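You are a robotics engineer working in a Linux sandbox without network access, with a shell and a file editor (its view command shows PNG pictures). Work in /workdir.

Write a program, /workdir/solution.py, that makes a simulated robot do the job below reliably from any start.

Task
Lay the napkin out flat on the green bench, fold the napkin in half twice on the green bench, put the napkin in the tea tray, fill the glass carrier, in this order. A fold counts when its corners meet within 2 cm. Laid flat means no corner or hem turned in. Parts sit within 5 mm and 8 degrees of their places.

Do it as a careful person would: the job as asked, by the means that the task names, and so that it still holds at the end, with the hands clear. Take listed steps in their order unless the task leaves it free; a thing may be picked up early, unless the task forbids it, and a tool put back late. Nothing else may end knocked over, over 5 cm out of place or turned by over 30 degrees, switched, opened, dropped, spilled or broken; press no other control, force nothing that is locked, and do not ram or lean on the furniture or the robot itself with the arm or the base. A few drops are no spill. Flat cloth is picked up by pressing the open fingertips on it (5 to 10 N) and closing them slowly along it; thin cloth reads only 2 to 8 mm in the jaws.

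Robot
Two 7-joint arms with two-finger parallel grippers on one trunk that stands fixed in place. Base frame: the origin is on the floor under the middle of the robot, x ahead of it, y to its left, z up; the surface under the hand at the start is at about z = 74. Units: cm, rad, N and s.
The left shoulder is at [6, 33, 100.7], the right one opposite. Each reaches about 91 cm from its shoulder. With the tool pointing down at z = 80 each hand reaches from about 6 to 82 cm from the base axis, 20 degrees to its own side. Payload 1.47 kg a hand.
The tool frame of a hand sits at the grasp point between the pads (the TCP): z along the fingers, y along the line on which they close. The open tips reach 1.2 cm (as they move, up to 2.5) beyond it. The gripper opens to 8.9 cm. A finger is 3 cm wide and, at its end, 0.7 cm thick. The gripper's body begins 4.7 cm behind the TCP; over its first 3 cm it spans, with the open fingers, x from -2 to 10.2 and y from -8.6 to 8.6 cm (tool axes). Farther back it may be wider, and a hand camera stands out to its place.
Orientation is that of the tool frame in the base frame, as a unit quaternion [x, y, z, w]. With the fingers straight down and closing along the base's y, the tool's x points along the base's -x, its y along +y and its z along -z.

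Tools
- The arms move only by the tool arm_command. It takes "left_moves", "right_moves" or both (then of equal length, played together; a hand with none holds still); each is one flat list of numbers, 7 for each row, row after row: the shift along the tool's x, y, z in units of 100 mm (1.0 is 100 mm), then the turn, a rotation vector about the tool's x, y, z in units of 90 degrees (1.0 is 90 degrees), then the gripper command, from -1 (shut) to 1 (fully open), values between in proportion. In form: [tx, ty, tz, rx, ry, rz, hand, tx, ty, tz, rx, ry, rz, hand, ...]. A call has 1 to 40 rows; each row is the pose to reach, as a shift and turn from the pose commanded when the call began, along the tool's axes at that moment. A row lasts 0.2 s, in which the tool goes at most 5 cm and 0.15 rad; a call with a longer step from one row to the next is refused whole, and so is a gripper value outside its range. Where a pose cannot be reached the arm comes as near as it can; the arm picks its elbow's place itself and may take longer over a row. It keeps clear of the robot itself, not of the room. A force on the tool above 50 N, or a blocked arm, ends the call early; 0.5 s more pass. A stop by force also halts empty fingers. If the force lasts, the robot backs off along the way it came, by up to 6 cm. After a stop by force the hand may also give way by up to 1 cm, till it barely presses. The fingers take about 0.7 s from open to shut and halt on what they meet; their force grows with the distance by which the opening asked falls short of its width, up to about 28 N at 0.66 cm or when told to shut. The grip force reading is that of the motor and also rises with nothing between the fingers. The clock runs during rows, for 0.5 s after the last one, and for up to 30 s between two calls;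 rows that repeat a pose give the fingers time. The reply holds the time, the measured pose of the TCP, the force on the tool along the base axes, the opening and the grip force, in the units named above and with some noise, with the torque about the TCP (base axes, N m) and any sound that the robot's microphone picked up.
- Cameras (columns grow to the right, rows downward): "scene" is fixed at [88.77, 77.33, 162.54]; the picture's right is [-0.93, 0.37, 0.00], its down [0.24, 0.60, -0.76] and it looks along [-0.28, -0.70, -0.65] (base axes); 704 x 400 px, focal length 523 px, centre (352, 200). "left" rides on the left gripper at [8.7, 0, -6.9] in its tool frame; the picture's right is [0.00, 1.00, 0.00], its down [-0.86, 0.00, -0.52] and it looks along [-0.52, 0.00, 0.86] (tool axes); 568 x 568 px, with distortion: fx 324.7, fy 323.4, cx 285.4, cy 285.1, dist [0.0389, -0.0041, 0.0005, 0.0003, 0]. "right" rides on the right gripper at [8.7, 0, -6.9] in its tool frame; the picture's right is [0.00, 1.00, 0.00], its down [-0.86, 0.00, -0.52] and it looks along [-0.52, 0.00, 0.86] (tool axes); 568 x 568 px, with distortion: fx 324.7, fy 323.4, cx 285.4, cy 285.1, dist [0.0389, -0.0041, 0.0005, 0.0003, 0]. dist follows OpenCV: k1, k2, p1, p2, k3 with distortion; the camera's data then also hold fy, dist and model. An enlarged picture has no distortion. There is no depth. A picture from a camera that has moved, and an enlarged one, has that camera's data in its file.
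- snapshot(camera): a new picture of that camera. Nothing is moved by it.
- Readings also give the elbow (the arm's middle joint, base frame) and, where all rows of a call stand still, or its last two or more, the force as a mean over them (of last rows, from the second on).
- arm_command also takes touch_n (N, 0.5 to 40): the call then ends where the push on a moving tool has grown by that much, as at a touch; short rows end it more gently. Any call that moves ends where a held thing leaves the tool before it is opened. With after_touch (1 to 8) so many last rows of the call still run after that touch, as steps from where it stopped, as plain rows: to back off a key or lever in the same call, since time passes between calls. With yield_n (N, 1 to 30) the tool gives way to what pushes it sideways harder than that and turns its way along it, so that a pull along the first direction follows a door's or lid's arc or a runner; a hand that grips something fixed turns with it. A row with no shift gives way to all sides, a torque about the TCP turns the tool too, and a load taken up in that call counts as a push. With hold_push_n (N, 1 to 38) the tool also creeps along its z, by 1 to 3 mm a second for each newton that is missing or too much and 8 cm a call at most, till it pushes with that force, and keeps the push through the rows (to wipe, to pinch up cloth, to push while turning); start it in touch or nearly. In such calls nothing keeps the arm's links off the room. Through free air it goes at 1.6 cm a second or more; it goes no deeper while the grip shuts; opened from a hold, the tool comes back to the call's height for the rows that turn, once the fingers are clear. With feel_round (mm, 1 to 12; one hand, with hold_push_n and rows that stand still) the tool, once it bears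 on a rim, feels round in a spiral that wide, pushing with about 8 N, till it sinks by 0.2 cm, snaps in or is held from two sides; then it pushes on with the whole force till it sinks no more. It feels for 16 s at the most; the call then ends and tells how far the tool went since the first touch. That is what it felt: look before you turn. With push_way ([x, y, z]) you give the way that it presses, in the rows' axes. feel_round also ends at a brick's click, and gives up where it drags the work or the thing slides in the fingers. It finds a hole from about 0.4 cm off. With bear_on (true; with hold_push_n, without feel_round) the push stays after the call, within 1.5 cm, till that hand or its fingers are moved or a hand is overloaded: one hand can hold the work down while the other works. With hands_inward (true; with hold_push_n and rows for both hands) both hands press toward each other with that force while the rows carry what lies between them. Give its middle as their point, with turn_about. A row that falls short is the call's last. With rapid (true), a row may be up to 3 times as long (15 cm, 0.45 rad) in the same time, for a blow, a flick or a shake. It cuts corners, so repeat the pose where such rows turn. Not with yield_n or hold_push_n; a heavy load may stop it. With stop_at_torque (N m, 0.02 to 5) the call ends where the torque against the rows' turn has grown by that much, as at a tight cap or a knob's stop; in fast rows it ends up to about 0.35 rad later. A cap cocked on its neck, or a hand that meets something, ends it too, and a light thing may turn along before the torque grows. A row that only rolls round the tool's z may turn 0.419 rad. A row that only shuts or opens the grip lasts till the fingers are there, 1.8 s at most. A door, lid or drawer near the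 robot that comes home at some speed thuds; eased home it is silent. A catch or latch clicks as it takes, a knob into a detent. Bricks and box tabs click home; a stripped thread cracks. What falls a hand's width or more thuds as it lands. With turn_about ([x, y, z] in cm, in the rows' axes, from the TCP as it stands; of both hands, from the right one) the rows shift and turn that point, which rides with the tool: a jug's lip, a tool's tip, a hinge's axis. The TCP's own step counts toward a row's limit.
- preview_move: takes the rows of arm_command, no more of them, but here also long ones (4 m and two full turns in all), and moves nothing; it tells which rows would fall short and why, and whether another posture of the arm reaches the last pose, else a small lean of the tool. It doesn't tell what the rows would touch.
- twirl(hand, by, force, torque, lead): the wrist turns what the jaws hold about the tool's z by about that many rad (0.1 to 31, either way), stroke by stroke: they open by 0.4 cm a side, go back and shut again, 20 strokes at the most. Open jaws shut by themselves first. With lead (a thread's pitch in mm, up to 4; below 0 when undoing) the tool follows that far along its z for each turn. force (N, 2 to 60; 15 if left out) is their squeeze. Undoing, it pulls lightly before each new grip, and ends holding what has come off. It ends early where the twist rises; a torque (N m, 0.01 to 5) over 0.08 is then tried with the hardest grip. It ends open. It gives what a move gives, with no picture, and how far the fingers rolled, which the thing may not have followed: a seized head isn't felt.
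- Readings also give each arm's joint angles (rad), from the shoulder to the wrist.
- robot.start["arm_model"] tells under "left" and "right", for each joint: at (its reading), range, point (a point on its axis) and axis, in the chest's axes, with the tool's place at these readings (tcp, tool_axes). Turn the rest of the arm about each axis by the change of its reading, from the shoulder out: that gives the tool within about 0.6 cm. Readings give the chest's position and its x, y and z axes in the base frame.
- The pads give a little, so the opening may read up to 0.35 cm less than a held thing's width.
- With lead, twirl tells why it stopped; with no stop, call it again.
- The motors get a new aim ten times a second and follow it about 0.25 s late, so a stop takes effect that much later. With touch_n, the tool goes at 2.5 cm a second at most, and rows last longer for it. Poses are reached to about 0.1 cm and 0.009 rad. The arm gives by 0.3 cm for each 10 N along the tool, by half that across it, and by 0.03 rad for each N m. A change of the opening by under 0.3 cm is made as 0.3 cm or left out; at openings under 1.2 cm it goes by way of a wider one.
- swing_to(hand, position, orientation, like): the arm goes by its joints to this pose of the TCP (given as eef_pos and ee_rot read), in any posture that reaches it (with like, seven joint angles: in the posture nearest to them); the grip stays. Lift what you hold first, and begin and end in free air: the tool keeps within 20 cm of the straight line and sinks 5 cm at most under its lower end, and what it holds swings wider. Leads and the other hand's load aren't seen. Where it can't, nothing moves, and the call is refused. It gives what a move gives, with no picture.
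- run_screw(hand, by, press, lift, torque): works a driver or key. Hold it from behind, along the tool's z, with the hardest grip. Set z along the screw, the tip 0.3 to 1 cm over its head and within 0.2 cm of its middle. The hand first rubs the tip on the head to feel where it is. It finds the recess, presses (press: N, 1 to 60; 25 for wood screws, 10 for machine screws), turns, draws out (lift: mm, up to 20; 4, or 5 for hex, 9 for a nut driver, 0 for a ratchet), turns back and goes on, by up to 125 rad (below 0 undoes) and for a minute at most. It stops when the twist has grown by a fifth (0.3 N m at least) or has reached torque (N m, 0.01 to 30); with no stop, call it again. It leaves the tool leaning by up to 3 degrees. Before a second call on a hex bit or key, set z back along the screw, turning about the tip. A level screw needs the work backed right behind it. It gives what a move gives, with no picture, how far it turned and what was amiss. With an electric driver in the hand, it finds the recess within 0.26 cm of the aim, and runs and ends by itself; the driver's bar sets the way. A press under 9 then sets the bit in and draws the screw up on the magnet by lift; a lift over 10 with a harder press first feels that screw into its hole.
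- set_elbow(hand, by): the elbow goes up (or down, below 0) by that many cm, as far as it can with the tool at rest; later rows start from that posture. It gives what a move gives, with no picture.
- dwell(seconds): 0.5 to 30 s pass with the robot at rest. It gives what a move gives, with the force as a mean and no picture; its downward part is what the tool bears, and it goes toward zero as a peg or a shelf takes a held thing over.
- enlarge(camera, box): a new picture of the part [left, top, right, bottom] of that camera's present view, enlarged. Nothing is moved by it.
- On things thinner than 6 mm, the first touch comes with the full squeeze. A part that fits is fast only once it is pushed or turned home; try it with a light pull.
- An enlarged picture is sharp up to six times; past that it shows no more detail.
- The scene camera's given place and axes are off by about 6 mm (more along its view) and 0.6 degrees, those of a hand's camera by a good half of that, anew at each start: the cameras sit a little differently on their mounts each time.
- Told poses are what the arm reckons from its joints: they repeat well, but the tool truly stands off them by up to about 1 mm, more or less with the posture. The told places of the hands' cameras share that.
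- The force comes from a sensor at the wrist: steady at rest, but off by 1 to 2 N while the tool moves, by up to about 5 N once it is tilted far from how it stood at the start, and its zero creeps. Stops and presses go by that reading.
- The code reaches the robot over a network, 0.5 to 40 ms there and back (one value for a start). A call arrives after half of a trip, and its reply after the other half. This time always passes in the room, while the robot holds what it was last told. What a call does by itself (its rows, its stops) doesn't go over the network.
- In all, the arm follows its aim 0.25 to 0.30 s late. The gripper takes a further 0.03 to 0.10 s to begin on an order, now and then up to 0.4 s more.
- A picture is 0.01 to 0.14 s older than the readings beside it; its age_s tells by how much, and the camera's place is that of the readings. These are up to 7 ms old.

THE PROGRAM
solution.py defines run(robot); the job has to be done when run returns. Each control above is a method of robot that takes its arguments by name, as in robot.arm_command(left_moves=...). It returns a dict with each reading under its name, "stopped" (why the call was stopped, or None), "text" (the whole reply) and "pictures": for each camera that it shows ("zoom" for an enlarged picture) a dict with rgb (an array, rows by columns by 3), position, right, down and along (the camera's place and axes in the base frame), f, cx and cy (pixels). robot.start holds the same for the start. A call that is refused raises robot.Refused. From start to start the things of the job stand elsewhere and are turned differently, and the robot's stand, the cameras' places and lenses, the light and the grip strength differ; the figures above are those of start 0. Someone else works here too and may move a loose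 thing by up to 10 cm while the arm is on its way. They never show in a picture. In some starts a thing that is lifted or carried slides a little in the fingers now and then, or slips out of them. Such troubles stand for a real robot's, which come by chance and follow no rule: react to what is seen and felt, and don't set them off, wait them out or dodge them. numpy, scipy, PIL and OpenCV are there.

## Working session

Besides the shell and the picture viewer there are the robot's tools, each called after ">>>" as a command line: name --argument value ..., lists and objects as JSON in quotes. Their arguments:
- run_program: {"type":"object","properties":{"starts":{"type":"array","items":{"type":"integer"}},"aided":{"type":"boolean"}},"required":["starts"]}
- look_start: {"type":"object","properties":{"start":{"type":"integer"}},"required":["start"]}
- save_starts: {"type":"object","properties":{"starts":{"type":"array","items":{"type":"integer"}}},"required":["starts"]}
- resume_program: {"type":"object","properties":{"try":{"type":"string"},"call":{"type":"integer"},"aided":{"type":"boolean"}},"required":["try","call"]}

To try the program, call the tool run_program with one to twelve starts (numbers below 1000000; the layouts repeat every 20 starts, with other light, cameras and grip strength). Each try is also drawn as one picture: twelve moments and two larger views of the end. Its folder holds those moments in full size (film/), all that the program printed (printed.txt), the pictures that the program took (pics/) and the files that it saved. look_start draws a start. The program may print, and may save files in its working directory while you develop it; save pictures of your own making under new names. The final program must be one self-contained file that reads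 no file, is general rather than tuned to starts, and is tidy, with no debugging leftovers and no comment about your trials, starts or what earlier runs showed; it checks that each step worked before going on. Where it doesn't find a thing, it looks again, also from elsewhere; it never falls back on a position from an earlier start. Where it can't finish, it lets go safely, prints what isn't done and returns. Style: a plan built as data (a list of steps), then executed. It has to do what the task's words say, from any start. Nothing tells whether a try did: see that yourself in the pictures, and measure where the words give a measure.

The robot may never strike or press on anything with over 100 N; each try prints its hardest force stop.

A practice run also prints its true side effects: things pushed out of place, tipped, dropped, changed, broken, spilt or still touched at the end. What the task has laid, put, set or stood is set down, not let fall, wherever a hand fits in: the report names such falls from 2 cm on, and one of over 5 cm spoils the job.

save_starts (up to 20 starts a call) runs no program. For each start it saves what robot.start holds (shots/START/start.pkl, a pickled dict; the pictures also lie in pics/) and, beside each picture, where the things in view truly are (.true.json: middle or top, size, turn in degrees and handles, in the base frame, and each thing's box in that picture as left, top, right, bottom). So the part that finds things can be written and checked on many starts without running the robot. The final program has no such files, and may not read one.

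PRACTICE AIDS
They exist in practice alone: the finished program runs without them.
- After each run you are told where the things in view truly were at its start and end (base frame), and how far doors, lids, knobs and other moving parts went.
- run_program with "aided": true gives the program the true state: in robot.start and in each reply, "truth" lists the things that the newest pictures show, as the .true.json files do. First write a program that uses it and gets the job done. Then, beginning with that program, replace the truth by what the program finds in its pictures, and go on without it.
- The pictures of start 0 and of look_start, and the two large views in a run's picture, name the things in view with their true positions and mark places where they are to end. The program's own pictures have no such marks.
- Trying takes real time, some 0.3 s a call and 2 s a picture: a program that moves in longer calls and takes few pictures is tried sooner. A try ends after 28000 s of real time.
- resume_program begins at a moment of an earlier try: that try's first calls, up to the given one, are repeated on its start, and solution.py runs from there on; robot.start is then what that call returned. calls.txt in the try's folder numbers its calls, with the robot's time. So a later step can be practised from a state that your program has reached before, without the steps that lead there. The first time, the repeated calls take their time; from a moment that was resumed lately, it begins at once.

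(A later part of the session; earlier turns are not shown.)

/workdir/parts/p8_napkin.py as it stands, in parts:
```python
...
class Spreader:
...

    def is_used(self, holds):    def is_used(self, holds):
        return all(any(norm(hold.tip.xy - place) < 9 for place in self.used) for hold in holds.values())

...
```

```bash
cd /workdir && cat parts/p9_fold.py parts/p7_pinch.py
```

```text
# ---------------------------------------------------------------- folding the napkin and moving it
RUN = 23.0          # length of the drag that lays a fold down


class Folder:
    """Folds the napkin by lifting it at its middle line and drawing it down with both halves trailing."""

    def __init__(self, arms, bench):
        self.arms, self.bench, self.fingers = arms, bench, Fingers(arms, bench)
        self.way = None             # heading from the napkin's middle to its newest fold

    def pinch(self, spots, opening, push, leans=None):
        """Pinch with hands at spots, each a list of choices (xy, yaw), and lift a little."""
        holds = {hand: next(filter(None, (self.fingers.pressing(hand, xy, yaw, opening, (leans or {}).get(hand, 0))
                                          for xy, yaw in choices)), None) for hand, choices in spots.items()}
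        if None in holds.values() or not self.fingers.approach(holds):
            raise Failure("there is no room to pinch the napkin")
        if len(self.fingers.pinch(holds, push)) < len(holds):
            raise Failure("the pinch did not take")
        return holds

    def carry(self, *stops, step):
        if self.arms.move(*stops, step=step) or not all(self.arms.holds(hand) for hand in stops[0]):
            raise Failure("the napkin slipped from the fingers or caught on something")

    def drape_poses(self, holds, middle, way, height, lean=0.0):
        """The poses of two hands that hold a fold across a way, with its middle at a place and height."""
        left, right = (holds[hand].pose.tip[:2] for hand in HANDS)
        turn = wrap(way - 90 - heading(left - right))
        half = (norm(left - right) / 2 - 0.15) * unit(way - 90)
        return {hand: tips_pose(hand, middle + SIDE[hand] * half, height, hold.pose.yaw + turn, 0.0,
                                turned(hold.pose.lean, turn) - lean * unit(way)) for hand, hold in holds.items()}

    def drape(self, holds, end, way):
        """Let the napkin hang from its pleats, then draw it down toward end, flat enough to sweep the hems back."""
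        arms, hang = self.arms, (NAPKIN - holds["left"].pose.grip) / 2
        self.carry({hand: leant_to_reach(hand, arms.pose(hand).over(hang + 3)) for hand in holds},
                   self.drape_poses(holds, end - RUN * unit(way), way, hang + 3), step=3.5)
        arms.reading = arms.robot.dwell(seconds=1.0)
        trace_gaps("   hung way %.0f" % way)  # DBG
        self.carry(*(self.drape_poses(holds, end - rest * unit(way), way, height, lean) for rest, height, lean
                     in ((RUN - 1, hang + 1.2, 0), (12, hang - 2.3, 0), (0, 0.6, 8))), step=2.0)
        trace_gaps("   landed")  # DBG
        self.let_go(holds, way, BENCH, holds["left"].pose.grip / 2)

    def let_go(self, hands, way, surface, pleat):
        """Open the jaws a little and draw them off forward, which lays the fold over."""
        poses = {hand: self.arms.pose(hand) for hand in hands}
        opened = {hand: pose.but(grip=3.0).over(0.35, surface).tip_at(pose.tip[:2]) for hand, pose in poses.items()}
        off = {hand: pose.but(xy=pose.xy + pleat * unit(way), z=pose.z + 1.7) for hand, pose in opened.items()}
        self.arms.move({**opened, "rows": 3}, {**off, "step": 1.0},
                       {hand: pose.but(z=pose.z + 5) for hand, pose in off.items()})
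        self.way = way
        self.bench.napkin = np.mean([pose.tip[:2] for pose in poses.values()], 0) - NAPKIN / 4 * unit(way)

    def places(self, points, rows):
        """Where points of the top layer lie, as the mean of two opposite views."""
        weaves = [cloth.weave for cloth in self.bench.see_both_ways()]
        trace("   weaves", [w and (w.rows, w.crossings, w.at((0, 0))) for w in weaves])  # DBG
        weaves = [weave for weave in weaves if weave and np.allclose(weave.rows, rows, rtol=0, atol=(rows[0] < 10, 0))]
        if not weaves:
            raise Failure("the napkin does not lie smooth")
        return np.mean([weave.at(points) for weave in weaves], 0)

    def fold_once(self):
        insides = (2.5, 3.5, 4.5)
        places = self.places([[[(ahead, side * (NAPKIN / 2 - inside)) for ahead in (-3, 0, 3)]
                               for inside in insides] for side in (1, -1)], (10, 10))
        holds = self.pinch({hand: [(middle, heading(far - near) + turn) for near, middle, far in choices]
                            for hand, choices, turn in zip(HANDS, places, (90, 270))}, EXP["open1"], 7)
        centre, turn = self.bench.free_spot()
        self.drape(holds, centre - 12 * unit(turn), turn + 180)
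        trace_fold("fold1", self.bench.see_napkin(height=36, z=BENCH + 0.4), self.way)  # DBG

    def fold_again(self):
        frames = [cloth.frame(self.way) for cloth in self.bench.see_both_ways(36, BENCH + 0.4)]
        middle, turn, size = (np.mean(values, 0) for values in zip(*frames))
        trace("   frames", frames)  # DBG
        spots = {"left": [(middle + (size[0] / 2 - 2.6) * unit(turn), turn - 180)],
                 "right": [(middle - (size[0] / 2 - 2.2) * unit(turn), turn)]}
        holds = self.pinch(spots, EXP["open2"], EXP["push2"], {"left": 18, "right": 6})
        self.drape(holds, *self.runway(holds))
        trace_fold("fold2", self.bench.see_napkin(height=30, z=BENCH + 0.6), self.way)  # DBG

    def runway(self, holds):
        """The end and heading of a free drag that points at the tray, square to it if that can be."""
        tray, posts = self.bench.tray, self.bench.posts()
        square_on, runs = wrap(tray[2], 90) + 270, []
        for way, gap, aside in itertools.product(np.arange(240, 311, 5), np.arange(19, 32, 2), (-8, -4, 0, 4, 8)):
            end = tray[:2] - gap * unit(way) + aside * unit(way + 90)
            swept = (end - np.linspace(-4, RUN, 12)[:, None, None] * unit(way)
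                     + np.linspace(-9, 9, 5)[:, None] * unit(way + 90)).reshape(-1, 2)
            if (norm(swept[:, None] - posts[:, :2]) > posts[:, 2]).all() and swept[:, 0].min() > self.bench.front + 1:
                poses = self.drape_poses(holds, end, way, 0.6, 8)
                if all(within_reach(hand, pose) and clearance(pose.but(xy=pose.xy + 3 * unit(way), grip=3), posts) > 0.3
                       for hand, pose in poses.items()):
                    runs.append((abs(way - square_on) + 3 * abs(aside) + poses["left"].lean @ unit(way), end, way))
        if not runs:
            raise Failure("there is no room for the second fold")
        trace("   runway", min(runs, key=lambda entry: entry[0]), square_on)  # DBG
        return min(runs, key=lambda entry: entry[0])[1:]

    def put_in_tray(self):
        """Take the folded napkin by its fold and draw it over the rim, low, so that its layers stay together."""
        frames = [cloth.frame(self.way) for cloth in self.bench.see_both_ways(32, BENCH + 0.6)]
        middle, turn, size = (np.mean(values, 0) for values in zip(*frames))
        holds = self.pinch({"right": [(middle + (size[0] / 2 - inside) * unit(turn), turn + 270)
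                                      for inside in (1.5, 2.2)]}, 6.0, 9)
        tray, pose = self.bench.tray, holds["right"].pose
        way = turn + wrap(tray[2] - turn, 90)

        def at(ahead, height, lean=0.0):
            return {"right": tips_pose("right", tray[:2] + ahead * unit(way), height, pose.yaw + way - turn, 0.0,
                                       -lean * unit(way))}

        self.carry({"right": pose.but(grip=0.0, xy=pose.xy + 2 * unit(turn)).over(5.5)},
                   at(-12, 5.5), at(1, 5.2), at(5.5, 1.1, 25), step=2.0)
        self.let_go(holds, way, TRAY_FLOOR, 2.2)
        self.bench.napkin = tray[:2]
        trace_fold("tray", self.bench.see_napkin(height=30, z=TRAY_FLOOR + 0.6), self.way)  # DBG


# ---------------------------------------------------------------- pinching cloth
PINCH = 3.2                         # opening of the jaws for a pinch at a corner: a wider pleat turns the hem in
SPREAD = 0.6                        # the jaws open this much wider to draw the pleat flat again
ALONG, INSIDE = 2.2, 1.6            # the middle of that pinch: along one hem, and in from it


@dataclass(eq=False)
class Hold:
    """How a hand takes the napkin: its pose with the open fingertips on the cloth."""
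    pose: Pose
    cost: float = 0.0
    tip: Tip = None
    way: float = None       # heading of the finger that moves; None if both close on the middle

    def outward(self, pose):
        """The way in which the moving finger opens when the hand is at a pose."""
        return np.zeros(2) if self.way is None else unit(self.way + pose.yaw - self.pose.yaw)

    def with_jaws(self, pose, grip):
        """A pose with the jaws opened or shut."""
        return pose.but(xy=pose.xy + self.outward(pose) * (grip - pose.grip) / 2, grip=grip)

    def carried_to(self, pose):
        """The hold after the shut hand has carried it to a pose."""
        turn, pose = pose.yaw - self.pose.yaw, self.with_jaws(pose, self.pose.grip)
        tip = replace(self.tip, xy=pose.tip[:2] + turned(self.tip.xy - self.pose.tip[:2], turn),
                      hems=tuple(hem + turn for hem in self.tip.hems))
        return Hold(pose, 0.0, tip, self.way + turn)


class Fingers:
    """Pinches pleats in the napkin, and lets them go again."""

    def __init__(self, arms, bench):
        self.arms, self.bench = arms, bench

    def pressing(self, hand, xy, yaw, grip, least_lean=0):
        """The most upright hold, if any, with both fingertips on the bench or in the tray and room for the hand."""
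        posts, holds, tray = self.bench.posts(), [], self.bench.tray
        fingers = xy + np.linspace(-0.5, 0.5, 5)[:, None] * (grip + 1.4) * unit(yaw + 90)
        outside = square_distance(fingers, tray[:2], tray[2], TRAY_HALF)
        if outside.min() < 0 and outside.max() > -1:
            return None
        yaw = bearing(hand, xy) + (yaw - bearing(hand, xy)) % 360
        for lean in range(least_lean, 43, 6) if least_lean else sorted(range(-42, 43, 7), key=abs):
            pose = Pose(0, 0, 0, yaw, *(lean * unit(yaw)), grip).over(0, self.bench.surface(xy)).tip_at(xy)
            ends = [pose.but(xy=pose.xy + side * grip / 2 * unit(yaw + 90)) for side in (1, -1)]
            if len(holds) < 3 and all(within_reach(hand, end) for end in ends + [pose.over(6)]):
                room = clearance(pose, posts)
                holds.append(Hold(pose, abs(lean) / 20 + 2 * max(0.0, 1.0 - room) if room > 0.25 else np.inf))
        best = min(holds, key=lambda hold: hold.cost, default=None)
        return best if best and np.isfinite(best.cost) else None

    def options(self, hand, tip):
        """The ways for a hand to pinch a tip, with the jaws closing along one of its hems."""
        holds, wider = [], 0.0 if tip.is_corner or tip.missing is not None else 1.3
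        for side, turn in itertools.product((0, 1), (90, 270)):
            hem = tip.hems[side]
            xy = tip.xy + (ALONG + EXP["inset"] + 0.8 * wider) * unit(hem) + INSIDE * unit(hem + 90 - 180 * side)
            hold = self.pressing(hand, xy, hem + 180 + turn, PINCH + wider)
            if hold:
                cost = hold.cost + abs(hold.pose.yaw - 150) / 400 + 2 * tip.cramped[side]
                holds.append(Hold(hold.pose, cost, tip, hem + 180))
        return holds

    def aim(self, hand, hold):
        """The hold corrected by a close look, or None if the cloth is no longer there."""
        cloth = Cloth(Map(self.arms.look(hand), hold.tip.xy, 12, BENCH + 0.2, cell=0.06))
        trace_cloth(cloth, "aim", [hold.tip.xy, hold.pose.tip[:2]])  # DBG
        if not cloth.found:
            return None
        tips = [tip for tip in cloth.tips() if tip.is_corner
                and norm(tip.xy - hold.tip.xy) < (2.5 if tip.match > 0.9 else 1.2)]
        places = np.array([tip.xy for tip in tips]) if tips else cloth.outline
        shift = places[norm(places - hold.tip.xy).argmin()] - hold.tip.xy
        trace("   aim", hand, shift, [round(t.match, 2) for t in tips])  # DBG
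        if norm(shift) > 2.5:
            return None
        if not tips:        # an edge that stands off the bench shows aside
            shift = shift * (0.0 if hold.tip.is_corner else 0.5)
        aimed = replace(hold, tip=replace(hold.tip, xy=hold.tip.xy + shift),
                        pose=hold.pose.but(xy=hold.pose.xy + shift))
        return aimed if clearance(aimed.pose, self.bench.posts()) > 0.15 else hold

    def approach(self, holds):
        """Bring the hands over their holds."""
        return self.arms.travel({hand: hold.pose.over(5.5) for hand, hold in holds.items()})

    def pinch(self, holds, push=7.0):
        """Press the fingertips on the cloth, close them and lift a little. Returns the holds that took."""
        arms = self.arms
        if not arms.move({hand: hold.pose.raised(1.4) for hand, hold in holds.items()},
                         {**{hand: hold.pose.raised(0.05) for hand, hold in holds.items()}, "step": 0.5}):
            down = {hand: arms.pose(hand) for hand in holds}
            shut = {hand: holds[hand].with_jaws(pose, 0.0) for hand, pose in down.items()}
            arms.move({**down, "rows": 3}, {**shut, "rows": 4}, hold_push_n=push)
        arms.move({hand: arms.pose(hand).raised(2.5) for hand in holds}, step=1.5)
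        trace("   lifted", [arms.width(h) for h in holds])  # DBG
        return self.still_held(holds)

    def still_held(self, holds):
        return {hand: hold for hand, hold in holds.items() if self.arms.holds(hand)}

    def iron(self, holds, pull=0.0):
        """Press the pleats on the bench and open the fingers on them, which draws them flat; then pull."""
        arms = self.arms
        arms.move({hand: arms.pose(hand).over(0.1, self.bench.surface(arms.pose(hand).tip[:2])) for hand in holds},
                  step=0.8)
        down = {hand: arms.pose(hand) for hand in holds}
        spread = {hand: hold.with_jaws(down[hand], hold.pose.grip + SPREAD).but(z=down[hand].z - 0.25)
                  for hand, hold in holds.items()}
        pulled = {hand: pose.but(xy=pose.xy + pull * holds[hand].outward(pose)) for hand, pose in spread.items()}
        arms.move({**down, "rows": 2}, {**spread, "rows": 4}, {**pulled, "step": 0.9}, hold_push_n=4)
        trace("   ironed", [(arms.pose(h).z, arms.force(h)) for h in holds])  # DBG
        arms.move({hand: arms.pose(hand).over(5) for hand in holds}, step=2.0)

    def stroke(self, strokes, push=4.0):
        """Press shut fingers on the cloth and slide it, each hand from one place to another."""
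        poses = {}
        for hand, (start, end) in strokes.items():
            holds = [self.pressing(hand, start, yaw, 0.0) for yaw in range(0, 360, 30)]
            holds = [hold for hold in holds if hold and clearance(hold.pose.tip_at(end), self.bench.posts()) > 0.25]
            if holds:
                poses[hand] = min(holds, key=lambda hold: hold.cost + abs(hold.pose.yaw - 150) / 100).pose
        trace("   stroke", {h: (strokes[h][1] - strokes[h][0], p.numbers[3:6]) for h, p in poses.items()})  # DBG
        arms = self.arms
        if poses and arms.travel({hand: pose.over(4) for hand, pose in poses.items()}):
            if not arms.move({hand: pose.raised(1.4) for hand, pose in poses.items()},
                             {**{hand: pose.raised(0.05) for hand, pose in poses.items()}, "step": 0.5}):
                down = {hand: arms.pose(hand) for hand in poses}
                arms.move({**down, "rows": 3}, {**{hand: pose.tip_at(strokes[hand][1]) for hand, pose in down.items()},
                                                "step": 0.8}, hold_push_n=push)
                trace("   stroked", [arms.force(h) for h in poses])  # DBG
            arms.move({hand: arms.pose(hand).raised(3) for hand in poses}, step=1.5)

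    def give_up(self):
        """Lower whatever cloth is still held as far as there is room, and let it go."""
        arms, low = self.arms, {}
        for hand in filter(arms.holds, HANDS):
            pose, posts = arms.pose(hand), self.bench.posts()
            low[hand] = next((pose.over(height) for height in (1, 3, 6, 10, 15)
                              if clearance(pose.over(height).but(grip=3), posts) > 1), pose)
        if low:
            arms.move(low, step=3.0)
            arms.move({**{hand: arms.pose(hand).but(grip=3.0) for hand in low}, "rows": 2})
```

```bash
cd /workdir && sed -i 's/    def is_used(self, holds):    def is_used(self, holds):/    def is_used(self, holds):/' parts/p8_napkin.py && cat parts/p1_geometry.py parts/p2_view.py parts/p3_cloth.py
```

```text
"""Lay a napkin flat, fold it twice, put it in the tea tray and fill the glass carrier.

Lengths are in cm and angles in degrees, all in the robot's base frame.
"""
import itertools
import math
from dataclasses import dataclass, replace
from functools import cached_property

import cv2
import numpy as np
from scipy import ndimage, optimize
from scipy.interpolate import RBFInterpolator
from scipy.spatial import cKDTree
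from scipy.spatial.transform import Rotation

# ---------------------------------------------------------------- sizes
BENCH = 74.0                        # height of the bench top
NAPKIN = 33.5                       # side of the napkin
CHECK, STRIPE = 3.35, 0.92          # period of its checks, width of a stripe
TRAY_HALF, TRAY_BASE, TRAY_ROUND = 12.4, 12.0, 1.8      # half widths, corner radius
TRAY_RIM, TRAY_FLOOR = BENCH + 2.2, BENCH + 0.4
GLASS_RADIUS, GLASS_RIM = 2.7, BENCH + 8.0
RING_RADIUS, RING_OFFSET, RING_HEIGHT = 2.76, 5.2, BENCH + 4.55
WIRE, FLOOR_RADIUS, HANDLE_TOP = 0.16, 3.0, BENCH + 13.3

SHOULDER = {"left": np.array([6.0, 33.0, 100.7]), "right": np.array([6.0, -33.0, 100.7])}
HANDS = tuple(SHOULDER)
SIDE = {"left": 1, "right": -1}
CLEAR = BENCH + 20.0                # a hand travels over everything at this height
OPEN = 8.9                          # widest opening of the jaws
CAMERA = np.array([8.7, 0.0, -6.9])  # place of a hand's camera in its tool frame


class Failure(Exception):
    """A step could not be done."""


class Moved(Failure):
    """Something is no longer where it was last seen."""


# ---------------------------------------------------------------- geometry
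def unit(angle):
    """Unit vector(s) in the plane of the bench."""
    return np.stack([np.cos(np.radians(angle)), np.sin(np.radians(angle))], -1)


def heading(vector):
    return np.degrees(np.arctan2(vector[..., 1], vector[..., 0]))


def norm(vector):
    return np.linalg.norm(vector, axis=-1)


def wrap(angle, period=360.0):
    return (angle + period / 2) % period - period / 2


def turned(vector, angle):
    return norm(vector) * unit(heading(vector) + angle)


def between(start, goal, share):
    return start + share * (goal - start)


def at_height(xy, z):
    xy = np.asarray(xy, float)
    return np.concatenate([xy, np.broadcast_to(z, xy.shape[:-1])[..., None]], -1)


def crossing(point_a, way_a, point_b, way_b):
    """Where two lines in the plane meet."""
    return point_a + way_a * np.linalg.solve(np.array([way_a, -way_b]).T, point_b - point_a)[0]


def square(centre, turn, half):
    """Corners of a square: near left, near right, far right, far left at turn 0."""
    return centre + half * math.sqrt(2) * unit(turn + np.array([135.0, 225.0, 315.0, 45.0]))


def square_distance(xy, centre, turn, half):
    """Signed distance of points from a square's outline, below 0 inside."""
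    local = np.abs((xy - centre) @ unit(turn + np.array([0.0, 90.0])).T) - half
    return norm(np.maximum(local, 0)) + np.minimum(local.max(-1), 0)


# ---------------------------------------------------------------- pictures
class View:
    """A picture and its camera; mount is the camera's error (shift in cm, turn in degrees)."""

    def __init__(self, picture, mount=np.zeros(6)):
        self.picture = picture
        told = np.array([picture["right"], picture["down"], picture["along"]], float)
        self.place = np.array(picture["position"], float) + mount[:3] @ told
        self.axes = Rotation.from_rotvec(mount[3:], degrees=True).as_matrix() @ told

    def pixels(self, points):
        """Where points of the room show in the picture (column, row)."""
        picture = self.picture
        local = (points - self.place) @ self.axes.T
        depth = np.maximum(local[..., 2], 0.1)
        x, y = local[..., 0] / depth, local[..., 1] / depth
        if picture.get("dist") is not None:
            k1, k2, p1, p2, k3 = picture["dist"]
            r2 = np.minimum(x * x + y * y, 3.0)
            gain = 1 + r2 * (k1 + r2 * (k2 + r2 * k3))
            x, y = (x * gain + 2 * p1 * x * y + p2 * (r2 + 2 * x * x),
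                    y * gain + p1 * (r2 + 2 * y * y) + 2 * p2 * x * y)
        return np.stack([x * picture["f"] + picture["cx"],
                         y * picture.get("fy", picture["f"]) + picture["cy"]], -1)


class Map:
    """A view redrawn as seen from straight above, true to scale at one height."""

    def __init__(self, view, centre, half, z=BENCH, cell=0.1):
        self.view, self.z, self.cell = view, z, cell
        self.origin = np.asarray(centre, float) - half
        steps = np.arange(0, 2 * half, cell)
        self.grid = self.origin + np.stack(np.meshgrid(steps, steps), -1)
        pixels = view.pixels(at_height(self.grid, z)).astype(np.float32)
        rgb = view.picture["rgb"].astype(np.float32)
        self.seen = ((pixels > 1) & (pixels < np.array(rgb.shape[1::-1]) - 2)).all(-1)
        rgb = cv2.remap(cv2.GaussianBlur(rgb, (0, 0), 0.6), pixels[..., 0], pixels[..., 1],
                        cv2.INTER_LINEAR, borderMode=cv2.BORDER_REPLICATE)
        self.rgb = rgb  # DBG
        logs = np.log(rgb + 4)
        red, blue = logs[..., 0] - logs[..., 1], logs[..., 2] - logs[..., 1]
        green = self.seen & (0.65 * red + 0.35 * blue < -0.04) & (blue < 0.12) & (rgb[..., 1] > 50)
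        if green.mean() < 0.01:
            green = np.ones_like(green)
        # Colours are taken relative to the bench, which cancels the light and the colour cast.
        self.red, self.blue = red - np.median(red[green]), blue - np.median(blue[green])
        self.pale = 0.65 * self.red + 0.35 * self.blue      # the same in sun and in shade
        self.light = logs[..., 1] - np.median(logs[..., 1][green])

    def sample(self, image, xy):
        index = np.moveaxis((np.asarray(xy) - self.origin) / self.cell, -1, 0)[::-1]
        return ndimage.map_coordinates(image, index, np.float32, order=1, mode="nearest")

    def lifted(self, xy, z):
        """Where points at height z show in this map, and by what factor they are enlarged."""
        eye = self.view.place
        scale = (eye[2] - self.z) / (eye[2] - z)
        return eye[:2] + (xy - eye[:2]) * scale, scale

    def blur(self, image, size):
        return cv2.GaussianBlur(image.astype(np.float32), (0, 0), size / self.cell)

    def distance(self, mask):
        """Distance of every cell from the mask."""
        return cv2.distanceTransform((~mask).astype(np.uint8), cv2.DIST_L2, 5) * self.cell

    def outline(self, mask):
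        """The outer edge of a mask, anticlockwise, with a point every millimetre."""
        contours, _ = cv2.findContours(mask.astype(np.uint8), cv2.RETR_EXTERNAL,
                                       cv2.CHAIN_APPROX_NONE)
        contour = max(contours, key=cv2.contourArea)
        if cv2.contourArea(contour, oriented=True) < 0:
            contour = contour[::-1]
        points = ndimage.gaussian_filter1d(contour[:, 0] * self.cell, 1.2, axis=0, mode="wrap")
        points = np.vstack([points, points[:1]]) + self.origin
        length = np.r_[0, np.cumsum(norm(np.diff(points, axis=0)))]
        even = np.arange(0, length[-1], 0.1)
        return np.stack([np.interp(even, length, column) for column in points.T], -1)


def largest_patch(mask, weight):
    """The connected part of the mask that holds the most weight, with its holes filled."""
    labels, count = ndimage.label(mask)
    if count == 0:
        return mask
    sums = ndimage.sum(weight, labels, np.arange(1, count + 1))
    return ndimage.binary_fill_holes(labels == 1 + np.argmax(sums))


# ---------------------------------------------------------------- the napkin in a picture
@dataclass(eq=False)
class Tip:
    """A place on the napkin's outline where a hand could pinch it."""
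    xy: np.ndarray
    hems: tuple             # headings of the outline from there, the anticlockwise one first
    cramped: tuple = (0, 0)  # for each hem, how far the outline strays from it where a pinch would be
    match: float = 0.0      # how well the checks there fit a corner of the napkin
    stripes: tuple = (0, 0)  # for each hem of that corner, 1 if it carries a stripe
    missing: float = None   # at a spread napkin's corner, how far the cloth stays short of it

    @property
    def is_corner(self):
        return self.match > 0.78

    @property
    def doubt(self):
        """0 for a clean corner of the napkin, more for one that is rumpled or turned in."""
        return min(4.0, 15 * max(0.0, 0.93 - self.match)) + 2 * max(0.0, (self.missing or 0.0) - 0.5)

    @property
    def opening(self):
        return (self.hems[1] - self.hems[0]) % 360

    @property
    def outward(self):
        return self.hems[0] + self.opening / 2 + 180


@dataclass
class Weave:
    """Tells where the points of a spread layer of the napkin lie."""
    fit: RBFInterpolator
    middle: np.ndarray
    rows: tuple             # how many stripes there are each way
    crossings: int          # how many of their crossings were found

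    def at(self, points):
        """The places of points, given in cm along the stripes from the middle, ahead and to the left."""
        return self.fit(self.middle + np.reshape(points, (-1, 2))).reshape(np.shape(points))


class Cloth:
    """The napkin as one map shows it: its mask, outline and tips."""

    def __init__(self, chart, front=0.0):
        self.chart = chart
        warm = (chart.blur(chart.pale, 0.08) > 0.065) & (chart.blur(chart.red - chart.blue, 0.08) > 0.04)
        red = chart.blur(chart.red, 0.15)
        dots = (red > 0.34) & (red - chart.blur(red, 1.0) > 0.08) & (chart.light > -1.2) & chart.seen
        mask = warm & (chart.light > -1.1) & chart.seen & (chart.grid[..., 0] > front)
        mask = ndimage.binary_opening(mask & (chart.distance(dots) < 4.0), iterations=2)
        self.mask = largest_patch(mask, dots)
        self.area = self.mask.sum() * chart.cell ** 2
        self.found = self.area > 25 and dots[self.mask].mean() > 0.02
        if self.found:
            self.centre = chart.grid[self.mask].mean(0)
            self.outline = chart.outline(self.mask)
            fingers = (chart.light < -0.9) & (chart.blur(chart.blue - chart.red, 0.2) < 0.25)
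            hidden = np.pad(~chart.seen[1:-1, 1:-1], 1, constant_values=True)
            hidden |= ndimage.binary_opening(fingers & ~self.mask, iterations=round(0.6 / chart.cell))
            self.whole = chart.distance(hidden)[self.mask].min() > 0.4

    def tips(self):
        """The pointed places of the outline."""
        line = self.outline
        ahead, behind = np.roll(line, -16, 0) - line, np.roll(line, 16, 0) - line
        angle = (heading(behind) - heading(ahead)) % 360
        sharpest = angle == ndimage.minimum_filter1d(angle, 21, mode="wrap")
        return [self.tip(index) for index in np.flatnonzero(sharpest & (angle < 140))]

    def edges(self):
        """Places all along the outline."""
        return [self.plain_tip(index) for index in range(0, len(self.outline), 30)]

    def corners(self):
        """Where the hems of a spread-out napkin meet or would meet, anticlockwise from near left."""
        line, tips, corners = self.outline, self.tips(), []
        box = cv2.boxPoints(cv2.minAreaRect(line.astype(np.float32)))
        for way in sorted(heading(box - box.mean(0)), key=lambda way: (way - 90) % 360):
            index = (line @ unit(way)).argmax()
            arms = [line[(index + side * np.arange(45, 125)) % len(line)] for side in (1, -1)]
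            ways = np.array([arm[40:].mean(0) - arm[:40].mean(0) for arm in arms])
            point = crossing(arms[0].mean(0), ways[0], arms[1].mean(0), ways[1])
            tip = min(tips, key=lambda tip: norm(tip.xy - point) - 2 * tip.match, default=None)
            missing = max(0.0, (point - line[index]) @ unit(way))
            if tip is None or (not tip.is_corner and missing > 1.0) or norm(tip.xy - point) > 3:
                tip = self.plain_tip(norm(line - point).argmin())
            if tip.match < 0.85 and missing < 1.6:
                tip = replace(tip, xy=point, cramped=(0, 0))
            hems = tip.hems if tip.match > 0.9 else tuple(heading(ways))
            corners.append(replace(tip, hems=hems, missing=missing))
        return corners

    @cached_property
    def weave(self):
        """The checks of the top layer, followed outward from the middle; None if they are not regular."""
        red = self.chart.blur(self.chart.red, 0.3)
        peaks = self.mask & (red == ndimage.maximum_filter(red, round(2.2 / self.chart.cell))) & (red > 0.3)
        dots = cKDTree(self.chart.grid[peaks])
        if dots.n < 16:
            return None
        steps = CHECK * np.mgrid[-6:7, -6:7].reshape(2, -1).T
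        places = dots.data[dots.query(self.centre)[1]] + steps @ unit(self.frame(0)[1] + np.array([0, 90]))
        for ring in (1, 2, 3, 4, 5, 6, 6, 6):
            gap, index = dots.query(places)
            near = (gap < 1.1) & (np.abs(steps).max(1) < (ring + 0.5) * CHECK)
            if near.sum() < 7:
                return None
            fit = RBFInterpolator(steps[near], dots.data[index[near]], smoothing=5)
            places = fit(steps)
        low, high = steps[near].min(0), steps[near].max(0)
        middles = square((low + high) / 2, 0, (CHECK - STRIPE) / 2)     # one of two opposite hems is striped
        return Weave(fit, middles[norm(fit(middles) - self.centre).argmin()],
                     tuple(np.rint((high - low) / CHECK + 1)), near.sum())

    def frame(self, way):
        """The middle, the turn (near to way) and the two sizes of the napkin, taken as a rectangle."""
        turn = way + wrap(cv2.minAreaRect(self.outline.astype(np.float32))[2] - way, 90)
        axes = unit(turn + np.array([0, 90]))
        low, high = np.percentile(self.outline @ axes.T, (9, 91), axis=0)
        return (low + high) / 2 @ axes, turn, high - low

    def stray(self):
        """How far corners and hems lie from where the weave of a spread-out napkin puts them."""
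        weave = self.weave if self.area > 0.95 * NAPKIN ** 2 else None
        if weave is None or weave.rows != (10, 10) or weave.crossings < 95:
            return np.inf
        corners = square(0, 0, NAPKIN / 2)
        stray = cKDTree(self.outline).query(weave.at(np.linspace(corners, np.roll(corners, 1, 0), 30)))[0]
        trace("   weave", weave.crossings, "area", self.area / NAPKIN ** 2, "corners", stray[0], "hems", stray[3:-3].max(0))  # DBG
        return stray.max()

    def plain_tip(self, index):
        """The tip at an outline point, with the ways that the outline takes from there."""
        line = self.outline
        arms = [line[(index + way * np.arange(4, 64)) % len(line)] - line[index] for way in (1, -1)]
        hems = [heading(arm[20:40].mean(0) - arm[:15].mean(0)) for arm in arms]
        return Tip(line[index], tuple(hems), tuple(np.abs(arm @ unit(hem + 90)).mean()
                                                    for arm, hem in zip(arms, hems)))

    def tip(self, index):
        """Fit the checks beside an outline point to each kind of corner that the napkin has."""
        line = self.outline
        arms = [line[(index + way * np.arange(4, 24)) % len(line)] for way in (1, -1)]
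        ways = np.array([arm[10:].mean(0) - arm[:10].mean(0) for arm in arms])
        ways /= norm(ways)[:, None]
        tip = self.plain_tip(index)
        if not 45 < (heading(ways[1]) - heading(ways[0])) % 360 < 130:
            return tip
        point = crossing(arms[0].mean(0), ways[0], arms[1].mean(0), ways[1])
        if norm(point - tip.xy) < 0.6:
            tip.xy = point
        steps = np.arange(0.2, 3.9, 0.2)
        u, v = (axis.ravel() for axis in np.meshgrid(steps, steps))
        u, v = u[u + v < 6.0], v[u + v < 6.0]
        sides = [np.array([scale * unit(heading(way) + turn) for scale in (0.78, 0.9, 1.0, 1.08)
                           for turn in (-8, 0, 8)]) for way in ways]
        points = (tip.xy + u[:, None] * sides[0][:, None, None]
                  + v[:, None] * sides[1][None, :, None]).reshape(-1, len(u), 2)
        tone = np.interp(self.chart.sample(self.chart.red, points), (0.15, 0.31, 0.6), (0, 1, 2))
        tone -= tone.mean(1, keepdims=True)
        for first, second in itertools.product((0, 1), repeat=2):
            pattern = stripe_share(u, first) + stripe_share(v, second)
            pattern -= pattern.mean()
            match = (tone @ pattern / (norm(tone) * norm(pattern) + 1e-9)).max()
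            if match > tip.match:
                tip.match, tip.stripes = match, (second, first)
        return tip


def stripe_share(distance, hem_is_striped):
    """1 on a stripe and 0 between stripes, at a distance from a hem."""
    middle = STRIPE / 2 if hem_is_striped else CHECK - STRIPE / 2
    return np.clip((STRIPE / 2 - np.abs(wrap(distance - middle, CHECK))) / 0.3 + 0.5, 0, 1)
```

```bash
cd /workdir && cat parts/p5_arms.py parts/p6_bench.py
```

```text
# ---------------------------------------------------------------- poses of a hand
@dataclass(frozen=True)
class Pose:
    """A hand's pose. The jaws close across yaw; lean is the way the fingers point off the vertical."""
    x: float
    y: float
    z: float
    yaw: float = 90.0
    lean_x: float = 0.0
    lean_y: float = 0.0
    grip: float = OPEN

    @property
    def xy(self):
        return np.array([self.x, self.y])

    @property
    def place(self):
        return np.array([self.x, self.y, self.z])

    @property
    def lean(self):
        return np.array([self.lean_x, self.lean_y])

    @cached_property
    def axes(self):
        tilt = cv2.Rodrigues(np.radians([self.lean_y, -self.lean_x, 0.0]))[0]
        cos, sin = unit(self.yaw)
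        return tilt @ np.array([[-cos, -sin, 0], [-sin, cos, 0], [0, 0, -1]])

    @property
    def tip(self):
        """The point between the fingertips."""
        return self.place + tip_length(self.grip) * self.axes[:, 2]

    @property
    def numbers(self):
        return np.array([self.x, self.y, self.z, self.yaw, self.lean_x, self.lean_y, self.grip])

    def but(self, xy=None, lean=None, **changes):
        if xy is not None:
            changes.update(x=xy[0], y=xy[1])
        if lean is not None:
            changes.update(lean_x=lean[0], lean_y=lean[1])
        return replace(self, **changes)

    def raised(self, height):
        return self.but(z=self.z + height)

    def over(self, height, surface=BENCH):
        """The same pose with the lowest point of the fingertips that high over a surface."""
        down = np.abs(self.axes[2])
        return self.but(z=surface + height + down @ [1.0, self.grip / 2 + 0.5, tip_length(self.grip)])

    def tip_at(self, xy):
        """The same pose with the point between the fingertips over xy."""
        return self.but(xy=xy - tip_length(self.grip) * self.axes[:2, 2])


def tip_length(grip):
    """How far the fingertips reach beyond the TCP."""
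    return np.interp(grip, (0, 2, 4.5, 6, 7.5, OPEN), (2.55, 2.55, 2.4, 2.15, 1.75, 1.2))


def wrist_of(hand, pose):
    along = pose.axes[:, 2]
    flange = pose.place - 24.7 * along
    across = SHOULDER[hand] - flange
    across = across - (across @ along) * along
    return flange + 7.6 * across / norm(across)


def bearing(hand, xy):
    return heading(xy - SHOULDER[hand][:2])


def elbow_of(hand, wrist):
    """The place of the elbow when it stands straight up between shoulder and wrist."""
    span = norm(wrist - SHOULDER[hand])
    way = (wrist - SHOULDER[hand]) / span
    up = np.array([0, 0, 1.0]) - way[2] * way
    along = np.clip((span ** 2 + 29.8 ** 2 - 35.1 ** 2) / (2 * span), -29.8, 29.8)
    return SHOULDER[hand] + along * way + math.sqrt(29.8 ** 2 - along ** 2) * up / norm(up)


def within_reach(hand, pose):
    """Whether the arm takes this pose, with the wrist bent and the last joint inside its range."""
    wrist = wrist_of(hand, pose)
    forearm = wrist - elbow_of(hand, wrist)
    return (14 < norm(wrist - SHOULDER[hand]) < 62.7 and forearm @ pose.axes[:, 2] < 0.9 * norm(forearm)
            and norm((wrist - SHOULDER[hand])[:2]) > 10 and norm(pose.xy - SHOULDER[hand][:2]) > 24
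            and 22 < pose.yaw - bearing(hand, pose.xy) < 338)


def leant_to_reach(hand, pose):
    """The pose with as much outward lean added as the arm needs to reach it."""
    for extra in range(0, 60, 2):
        leant = pose.but(lean=pose.lean + extra * unit(bearing(hand, pose.xy)))
        if norm(wrist_of(hand, leant) - SHOULDER[hand]) < 61.5 or norm(leant.lean) > 52:
            break
    return leant


def tips_pose(hand, xy, height, yaw, grip=0.0, lean=(0, 0)):
    """The pose that has the fingertips this high over xy, leaning outward if the reach asks for it."""
    for extra in range(0, 60, 2):
        pose = Pose(0, 0, 0, yaw, *(lean + extra * unit(bearing(hand, xy))), grip).over(height).tip_at(xy)
        if norm(wrist_of(hand, pose) - SHOULDER[hand]) < 61.5 or norm(pose.lean) > 52:
            break
    return pose


def hand_points(pose):
    """Points that fill the shape of the fingers, the gripper and its camera."""
    half, tip = pose.grip / 2, tip_length(pose.grip)
    flare = 5.0 + 0.8 * half
    boxes = [((-2.3, 2.3), (-flare, flare), (-8, -4.4)), ((-3.7, 3.7), (-5.2, 5.2), (-15, -8)),
             ((-5.6, -3.7), (-2.5, 2.5), (-12, -7.7)), ((7.4, 10.9), (-1.5, 1.5), (-10, -6.3)),
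             ((3.7, 9), (0, 0), (-12, -12))]
    for side in (-1, 1):
        boxes += [((-1.5, 1.5), (side * half, side * (half + 0.7)), (tip - 0.8, tip)),
                  ((-1.5, 1.5), (side * half, side * (half + 1.4)), (-1.5, tip - 0.8)),
                  ((-1.8, 1.8), (side * half, side * (half + 3.0)), (-4.4, -2.5))]
    points = [np.stack(np.meshgrid(*[np.linspace(a, b, 1 + math.ceil(abs(b - a) / 1.6)) for a, b in box]), -1)
              for box in boxes]
    return pose.place + np.vstack([box.reshape(-1, 3) for box in points]) @ pose.axes.T


def arm_points(hand, pose):
    """Points along the middle of the wrist and the forearm, with the elbow up."""
    wrist = wrist_of(hand, pose)
    stem = pose.place - np.arange(16, 29, 3)[:, None] * pose.axes[:, 2]
    return np.vstack([stem, np.linspace(wrist, elbow_of(hand, wrist), 12)])


def gap_between(poses):
    """The least distance between the two arms."""
    parts = [[(hand_points(poses[hand]), 0.3), (arm_points(hand, poses[hand]), 5.0)] for hand in HANDS]
    return min(cKDTree(a).query(b)[0].min() - ra - rb for (a, ra), (b, rb) in itertools.product(*parts))


def clearance(pose, posts):
    """The least distance of a hand from upright cylinders, given as rows (x, y, radius, top)."""
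    points = hand_points(pose)[:, None]
    beside, above = norm(points[..., :2] - posts[:, :2]) - posts[:, 2], points[..., 2] - posts[:, 3]
    outside = np.hypot(np.maximum(beside, 0), np.maximum(above, 0))
    return (outside + np.minimum(np.maximum(beside, above), 0)).min(initial=99.0)


# ---------------------------------------------------------------- moving the arms
class Arms:
    """Moves both arms through poses and keeps their newest readings."""

    def __init__(self, robot):
        self.robot, self.reading = robot, robot.start
        self.grip = {hand: self.width(hand) if robot.start[hand + "_gripper_force"] < 8 else 0.0
                     for hand in HANDS}
        self.mounts = {hand: np.zeros(6) for hand in HANDS}
        self.aside = {"left": 36.0, "right": -45.0}     # y at which an idle hand waits

    def width(self, hand):
        return self.reading[hand + "_gripper_width"]

    def holds(self, hand):
        """Whether a hand is shut on something."""
        return self.grip[hand] == 0 and self.width(hand) > 0.07

    def force(self, hand):
        return np.array(self.reading[hand + "_wrist_force"])

    def pose(self, hand):
        place = np.array(self.reading[hand + "_eef_pos"], float)
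        axes = Rotation.from_quat(self.reading[hand + "_ee_rot"]).as_matrix()
        lean = axes[:2, 2] / np.sinc(np.arccos(np.clip(-axes[2, 2], -1, 1)) / np.pi) * 180 / np.pi
        yaw = -heading((Pose(0, 0, 0, 0, *lean).axes.T @ axes)[:2, 0])
        roll = np.degrees(self.reading[hand + "_joint angles"][6]) * SIDE[hand]
        rough = bearing(hand, place[:2]) + 180 + roll
        return Pose(*place, rough + wrap(yaw - rough), *lean, self.grip[hand])

    def look(self, hand):
        return View(self.robot.snapshot(camera=hand)["pictures"][hand], self.mounts[hand])

    def move(self, *stops, step=4.5, fast=False, **options):
        """Go through stops, each a dict of poses by hand, with "step" for its own cm per row.

        Returns why the move was stopped, or None.
        """
        now = {hand: self.pose(hand).numbers for hand in HANDS if any(hand in stop for stop in stops)}
        rows = []
        for stop in stops:
            goal = {hand: stop[hand].numbers if hand in stop else now[hand] for hand in now}
            count = stop.get("rows", 1)
            for hand in now:
                change = goal[hand] - now[hand]
                count = max(count, math.ceil(norm(change[:3]) / stop.get("step", 9.0 if fast else step)),
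                            math.ceil(norm(change[3:6]) / (20 if fast else 7.5)))
            rows += [{hand: Pose(*(now[hand] + (goal[hand] - now[hand]) * (k + 1) / count)) for hand in now}
                     for k in range(count)]
            now = goal
        while rows:
            count = 1
            while count < min(len(rows), 40) and all(
                    np.abs(pose.numbers - rows[0][hand].numbers)[3:6].sum() < 150
                    for hand, pose in rows[count].items()):
                count += 1
            part, rows = rows[:count], rows[count:]
            moves = {hand + "_moves": [number for row in part for number in self.row(hand, row[hand])]
                     for hand in now}
            try:
                self.reading = self.robot.arm_command(**moves, **options, **({"rapid": True} if fast else {}))
            except self.robot.Refused as refusal:
                trace("refused", refusal)  # DBG
                return str(refusal)
            trace_move(self, part[-1])  # DBG
            self.grip.update({hand: pose.grip for hand, pose in part[-1].items()})
            if self.reading["stopped"]:
                return self.reading["stopped"]
            if "out of reach" in self.reading["text"]:
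                return "out of reach"
        return None

    def row(self, hand, goal):
        """A pose as a row of arm_command."""
        now = self.pose(hand)
        turn = Rotation.from_matrix(now.axes.T @ goal.axes).as_rotvec()
        numbers = [*((goal.place - now.place) @ now.axes / 10), *(turn / (np.pi / 2)),
                   np.clip(2 * goal.grip / OPEN - 1, -1, 1)]
        return [float(number) for number in numbers]

    def arrived(self, poses, slack=0.5):
        return all(norm(self.pose(hand).place - pose.place) < slack
                   and norm((self.pose(hand).numbers - pose.numbers)[3:6]) < 4 for hand, pose in poses.items())

    def untwist(self, hand):
        """Swing an arm whose joints have drifted back to the posture with the elbow straight up."""
        joints = self.reading[hand + "_joint angles"]
        if self.holds(hand) or abs(joints[2]) < 0.7 and abs(joints[4]) < 1.4 and joints[5] > 0:
            return
        pose, side = self.pose(hand), SIDE[hand]
        way = bearing(hand, pose.xy)
        pose = pose.but(z=max(pose.z, CLEAR + 4), yaw=np.clip(pose.yaw, way + 40, way + 320))
        pose = leant_to_reach(hand, pose)
        like = np.radians([-side * way, 0, 0, 120, 0, 70, side * (pose.yaw - way - 180)])
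        try:
            self.reading = self.robot.swing_to(hand=hand, position=pose.place.tolist(), like=like.tolist(),
                                               orientation=Rotation.from_matrix(pose.axes).as_quat().tolist())
            trace_move(self, {hand: pose})  # DBG
        except self.robot.Refused as refusal:
            trace("refused swing", refusal)  # DBG
            return

    def least_gap(self, *stops):
        """The least distance between the arms on the way through stops."""
        now, gaps = {hand: self.pose(hand) for hand in HANDS}, []
        for stop in stops:
            goal = {**now, **stop}
            gaps += [gap_between({hand: Pose(*between(now[hand].numbers, goal[hand].numbers, share))
                                  for hand in HANDS}) for share in np.linspace(0, 1, 7)[1:]]
            now = goal
        return min(gaps)

    def route(self, poses):
        """Stops that lead to poses and keep the arms apart, by a bow to the side if need be; or None."""
        now = {hand: self.pose(hand) for hand in HANDS}
        need = min(5.0, gap_between(now), max(1.5, gap_between({**now, **poses}))) - 0.5
        for bow in (0, 8, 16):
            wide = [{hand: leant_to_reach(hand, ends[hand].but(y=ends[hand].y + bow * SIDE[hand]))
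                     for hand in poses} for ends in (now, poses)]
            stops = wide * bool(bow) + [poses]
            if self.least_gap(*stops) > need:
                return stops
        trace("   no route", self.least_gap(poses), need)  # DBG
        return None

    def park(self, hand):
        """Take a hand to the side, out of the other hand's way."""
        pose = Pose(38, self.aside[hand], CLEAR + 8, np.clip(self.pose(hand).yaw, 60, 270), grip=self.grip[hand])
        if norm(self.pose(hand).place - pose.place) > 2:
            self.travel({hand: pose}, make_way=False)

    def travel(self, poses, make_way=True):
        """Take hands to poses, over everything on the bench. Returns whether they got there."""
        high = {hand: leant_to_reach(hand, pose.but(z=CLEAR)) if pose.z < CLEAR else pose
                for hand, pose in poses.items()}
        for _ in range(2):
            low = {hand: self.pose(hand) for hand in poses if self.pose(hand).z < CLEAR - 0.5}
            if low:
                self.move({hand: leant_to_reach(hand, pose.but(z=CLEAR)) for hand, pose in low.items()},
                          fast=True)
            for hand in HANDS:
                if make_way and hand not in poses and not self.holds(hand) and self.least_gap(high, poses) < 12:
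                    self.park(hand)
            for hand in poses:
                self.untwist(hand)
            stops = self.route(high)
            if stops is None:
                return False
            if high != poses:
                stops += [high, {**poses, "step": 5.0}]
            if self.move(*stops, fast=True) is None and self.arrived(poses):
                return True
        return False


# ---------------------------------------------------------------- what stands where
class Bench:
    """Finds the things on the bench and remembers where they were last seen."""

    def __init__(self, arms):
        self.arms = arms
        self.napkin = self.tray = self.carrier = None
        self.glasses = []           # those that stand on the bench
        self.filled = set()         # the rings of the carrier that hold one
        self.front = 0.0            # x of the bench's front edge
        self.strays = []            # where the last view seemed to show a glass out of place

    def posts(self, without=None):
        """Everything that a hand must keep clear of, as upright cylinders."""
        posts = [(*glass, GLASS_RADIUS, GLASS_RIM) for glass in self.glasses if glass is not without]
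        posts += [(*ring, FLOOR_RADIUS, RING_HEIGHT + WIRE) for ring in ring_places(self.carrier)]
        posts += [(*ring_places(self.carrier)[ring], GLASS_RADIUS, GLASS_RIM + SEAT) for ring in self.filled]
        posts.append((*self.carrier[:2], 1.5, HANDLE_TOP - 0.3))
        corners = square(self.tray[:2], self.tray[2], TRAY_HALF - 0.4)
        for a, b in zip(corners, np.roll(corners, 1, 0)):
            posts += [(*point, 0.55, TRAY_RIM) for point in np.linspace(a, b, 26)[1:-1]]
        return np.array(posts)

    def surface(self, xy):
        """The height of what lies under a place."""
        return TRAY_FLOOR if square_distance(xy, self.tray[:2], self.tray[2], TRAY_HALF) < 0 else BENCH

    def view_pose(self, hand, centre, height, yaw):
        """The pose, if any, that has the camera this high over a place and the fingers beside it."""
        for tilt in (16, 22, 10, 4):
            pose = Pose(0, 0, 0, yaw, *(-tilt * unit(yaw)))
            eye = at_height(centre + 0.01 * height * (tilt - 16) * unit(yaw), BENCH + height)
            pose = Pose(*(eye - pose.axes @ CAMERA), yaw, *pose.lean)
            if within_reach(hand, pose):
                return pose
        return None

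    def view(self, hand, centre, height, yaws):
        """Look down on a place, from the first of the yaws that the arm reaches, else from nearer."""
        arms, other = self.arms, HANDS[hand == "left"]
        if not arms.holds(other) and norm(arms.pose(other).xy - centre) < 28:
            arms.park(other)
        for back, yaw in itertools.product(range(0, 30, 3), yaws):
            pose = self.view_pose(hand, centre - back * unit(bearing(hand, centre)), height, yaw)
            if pose is None or arms.holds(other) and gap_between({hand: pose, other: arms.pose(other)}) < 6:
                continue
            if arms.travel({hand: pose.but(grip=0.0) if arms.holds(hand) else pose}):
                return arms.look(hand)
        raise Failure("no view of the bench could be reached")

    def handy_yaws(self, hand, yaws=(90, 180, 270)):
        return sorted(yaws, key=lambda yaw: abs(yaw - self.arms.pose(hand).yaw))

    def survey(self):
        """Find everything from several sides, and from that the errors of the hands' cameras."""
        scene = View(self.arms.robot.start["pictures"]["scene"])
        middle = np.array([50.0, -15.0])
        cloth = Cloth(Map(scene, middle, 45, BENCH + 2, cell=0.25))
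        self.napkin = cloth.centre if cloth.found else middle
        tray, carrier = find_tray(scene, middle, 70), find_carrier(scene, middle, 45)
        tray = self.napkin - (0, 30) if tray is None else tray[:2]
        carrier = self.napkin + (0, 30) if carrier is None else carrier[:2]
        trace("scene", self.napkin, tray, carrier)  # DBG
        self.arms.aside["right"] = tray[1] - 4
        beside = np.array([(self.front_in(scene, self.napkin) + carrier[0]) / 2, carrier[1]])
        tour = [("left", beside, 36, 45), ("left", carrier, 24, 150), ("left", beside, 36, 260)]
        turns = self.handy_yaws("right", (70, 270))
        tour += [("right", tray, 42, turns[0]), ("right", (tray + self.napkin) / 2, 30, 180),
                 ("right", self.napkin + (0, 6), 45, turns[1])]
        search = [("left", np.array([x, y]), 45, 180) for x, y in ((33, 15), (33, 0), (58, 20), (58, 0))]
        search += [("right", np.array([x, y]), 45, 180) for x, y in ((45, -55), (58, -35), (45, -15))]
        views = []
        for count, (hand, centre, height, yaw) in enumerate(tour + search, 1):
            views.append((hand, self.view(hand, centre, height, [yaw, 180])))
            if count >= len(tour) and self.take_stock(views):
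                return
        raise Failure("the tray, the carrier or the glasses were not found")

    def take_stock(self, views):
        """Calibrate the cameras on these views and note what they show. True if nothing is missing."""
        self.arms.mounts = calibrate([(hand, view, landmarks(view, view.place[:2])) for hand, view in views])
        views = [View(view.picture, self.arms.mounts[hand]) for hand, view in views]
        trays, carriers = ([pose for view in views if (pose := find(view, view.place[:2], 35)) is not None]
                           for find in (find_tray, find_carrier))
        if not trays or not carriers:
            return False
        if any(norm(pose[:2] - poses[0][:2]) > 2 for poses in (trays, carriers) for pose in poses):
            raise Moved("things were moved while they were looked at")
        self.tray = trays[0]
        self.note_carrier(carriers[0])
        seen = np.reshape([glass for view in views for glass in find_glasses(view, view.place[:2], 35)
                           if norm(glass - ring_places(self.carrier)).min() > 4.5], (-1, 2))
        self.glasses = []
        for glass in seen:
            same = seen[norm(seen - glass) < 1]
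            if len(same) > 1 and all(norm(glass - known) > 4 for known in self.glasses):
                self.glasses.append(same.mean(0))
        self.front = min(self.front_in(view, view.place[:2]) for view in views)
        trace("stock", self.arms.mounts, "rms %.3f" % calibrate.rms, self.tray, self.carrier, self.glasses, self.front)  # DBG
        return len(self.glasses) + len(self.filled) >= 4

    def front_in(self, view, near):
        """The least x at which a view shows the green bench."""
        chart = Map(view, near, 40, cell=0.5)
        green = ndimage.binary_opening(bare_bench(chart), iterations=2)
        return chart.grid[largest_patch(green, green)][:, 0].min(initial=near[0])

    def note_carrier(self, pose):
        """Note the carrier's pose, with its rings numbered as before. Returns whether it has stayed put."""
        old = pose if self.carrier is None else self.carrier
        self.carrier = np.array([*pose[:2], old[2] + wrap(pose[2] - old[2], 90)])
        return norm(ring_places(self.carrier) - ring_places(old)).max() < 2

    def shows_stray_glass(self, view):
        """Follow the tray and the carrier in a view. Returns whether it seems to show a glass in a new place."""
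        near = view.place[:2]
        tray, carrier = find_tray(view, near), find_carrier(view, near, 35)
        if tray is not None and norm(tray[:2] - self.tray[:2]) > 0.6:
            trace("   tray now", tray, self.tray)  # DBG
            self.tray = tray
        if carrier is not None and 1.5 < norm(carrier[:2] - self.carrier[:2]) < 15:
            trace("   carrier now", carrier, self.carrier)  # DBG
            self.note_carrier(carrier)
        known, before = np.vstack([*self.glasses, ring_places(self.carrier)]), self.strays
        # Seen aslant, the foot of a glass can pass for its mouth.
        self.strays = [glass for glass in find_glasses(view, near, 35)
                       if 1.5 + 0.2 * norm(glass - near) < norm(glass - known).min() < 12]
        if self.strays: trace("   strays", self.strays, near)  # DBG
        if any(norm(glass - other) < 1.5 for glass in self.strays for other in before):
            raise Moved("a glass has been moved")
        return bool(self.strays)

    def see_napkin(self, hand="right", whole=True, height=45.0, z=BENCH + 0.2):
        """The napkin as seen from above, whole if it can be."""
        best = None
        for attempt, shift in enumerate([(0, 0), (0, 0), (8, 0), (-8, 0), (0, -20), (0, 20)]):
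            order = np.roll(self.handy_yaws(hand), -attempt)
            view = self.view(hand, self.napkin + shift, height + 3 * min(attempt, 2), order)
            if self.shows_stray_glass(view) and attempt == 0:
                continue
            cloth = Cloth(Map(view, view.place[:2], 40, z, cell=0.2))
            if cloth.found:
                self.napkin = (cloth.outline.min(0) + cloth.outline.max(0)) / 2
                cloth = Cloth(Map(view, self.napkin, 28, z), self.front + 1.5)
                trace_cloth(cloth)  # DBG
                if cloth.found and (cloth.whole or not whole):
                    return cloth
                if cloth.found and best is not None:
                    return max(best, cloth, key=lambda seen: seen.area)
                best = cloth if cloth.found else None
        raise Failure("the napkin was not found")

    def see_both_ways(self, height=42.0, z=BENCH + 0.2):
        """The napkin from above with the hand turned two opposite ways, so that the camera's errors cancel."""
        views = [self.view("right", self.napkin, height, [yaw]) for yaw in self.handy_yaws("right", (90, 270))]
        cloths = [Cloth(Map(view, self.napkin, 26, z), self.front + 1.5) for view in views]
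        if not all(cloth.found for cloth in cloths):
            raise Failure("the napkin is no longer where it lay")
        for cloth in cloths: trace_cloth(cloth, "both")  # DBG
        return cloths

    def free_spot(self):
        """The centre and turn at which the flat napkin has most room and is well in reach."""
        posts = self.posts()
        nearest = max(32.0, self.front + 3.0) + NAPKIN / 2
        margins = posts[:, 2] + 0.8 * (posts[:, 3] > TRAY_RIM)

        def merit(spot):
            room = (square_distance(posts[:, :2], spot[:2], spot[2], NAPKIN / 2) - margins).min()
            return min(room, 2 + 0.2 * (room - 2)) - 0.1 * (spot[0] - nearest) - 0.04 * abs(spot[2])

        spots = itertools.product(nearest + np.arange(0, 4, 1.5),
                                  np.arange(self.tray[1] + 24, self.tray[1] + 48, 0.25), range(-10, 11, 2))
        spot = max(map(np.array, spots), key=merit)
        return spot[:2], spot[2]
```

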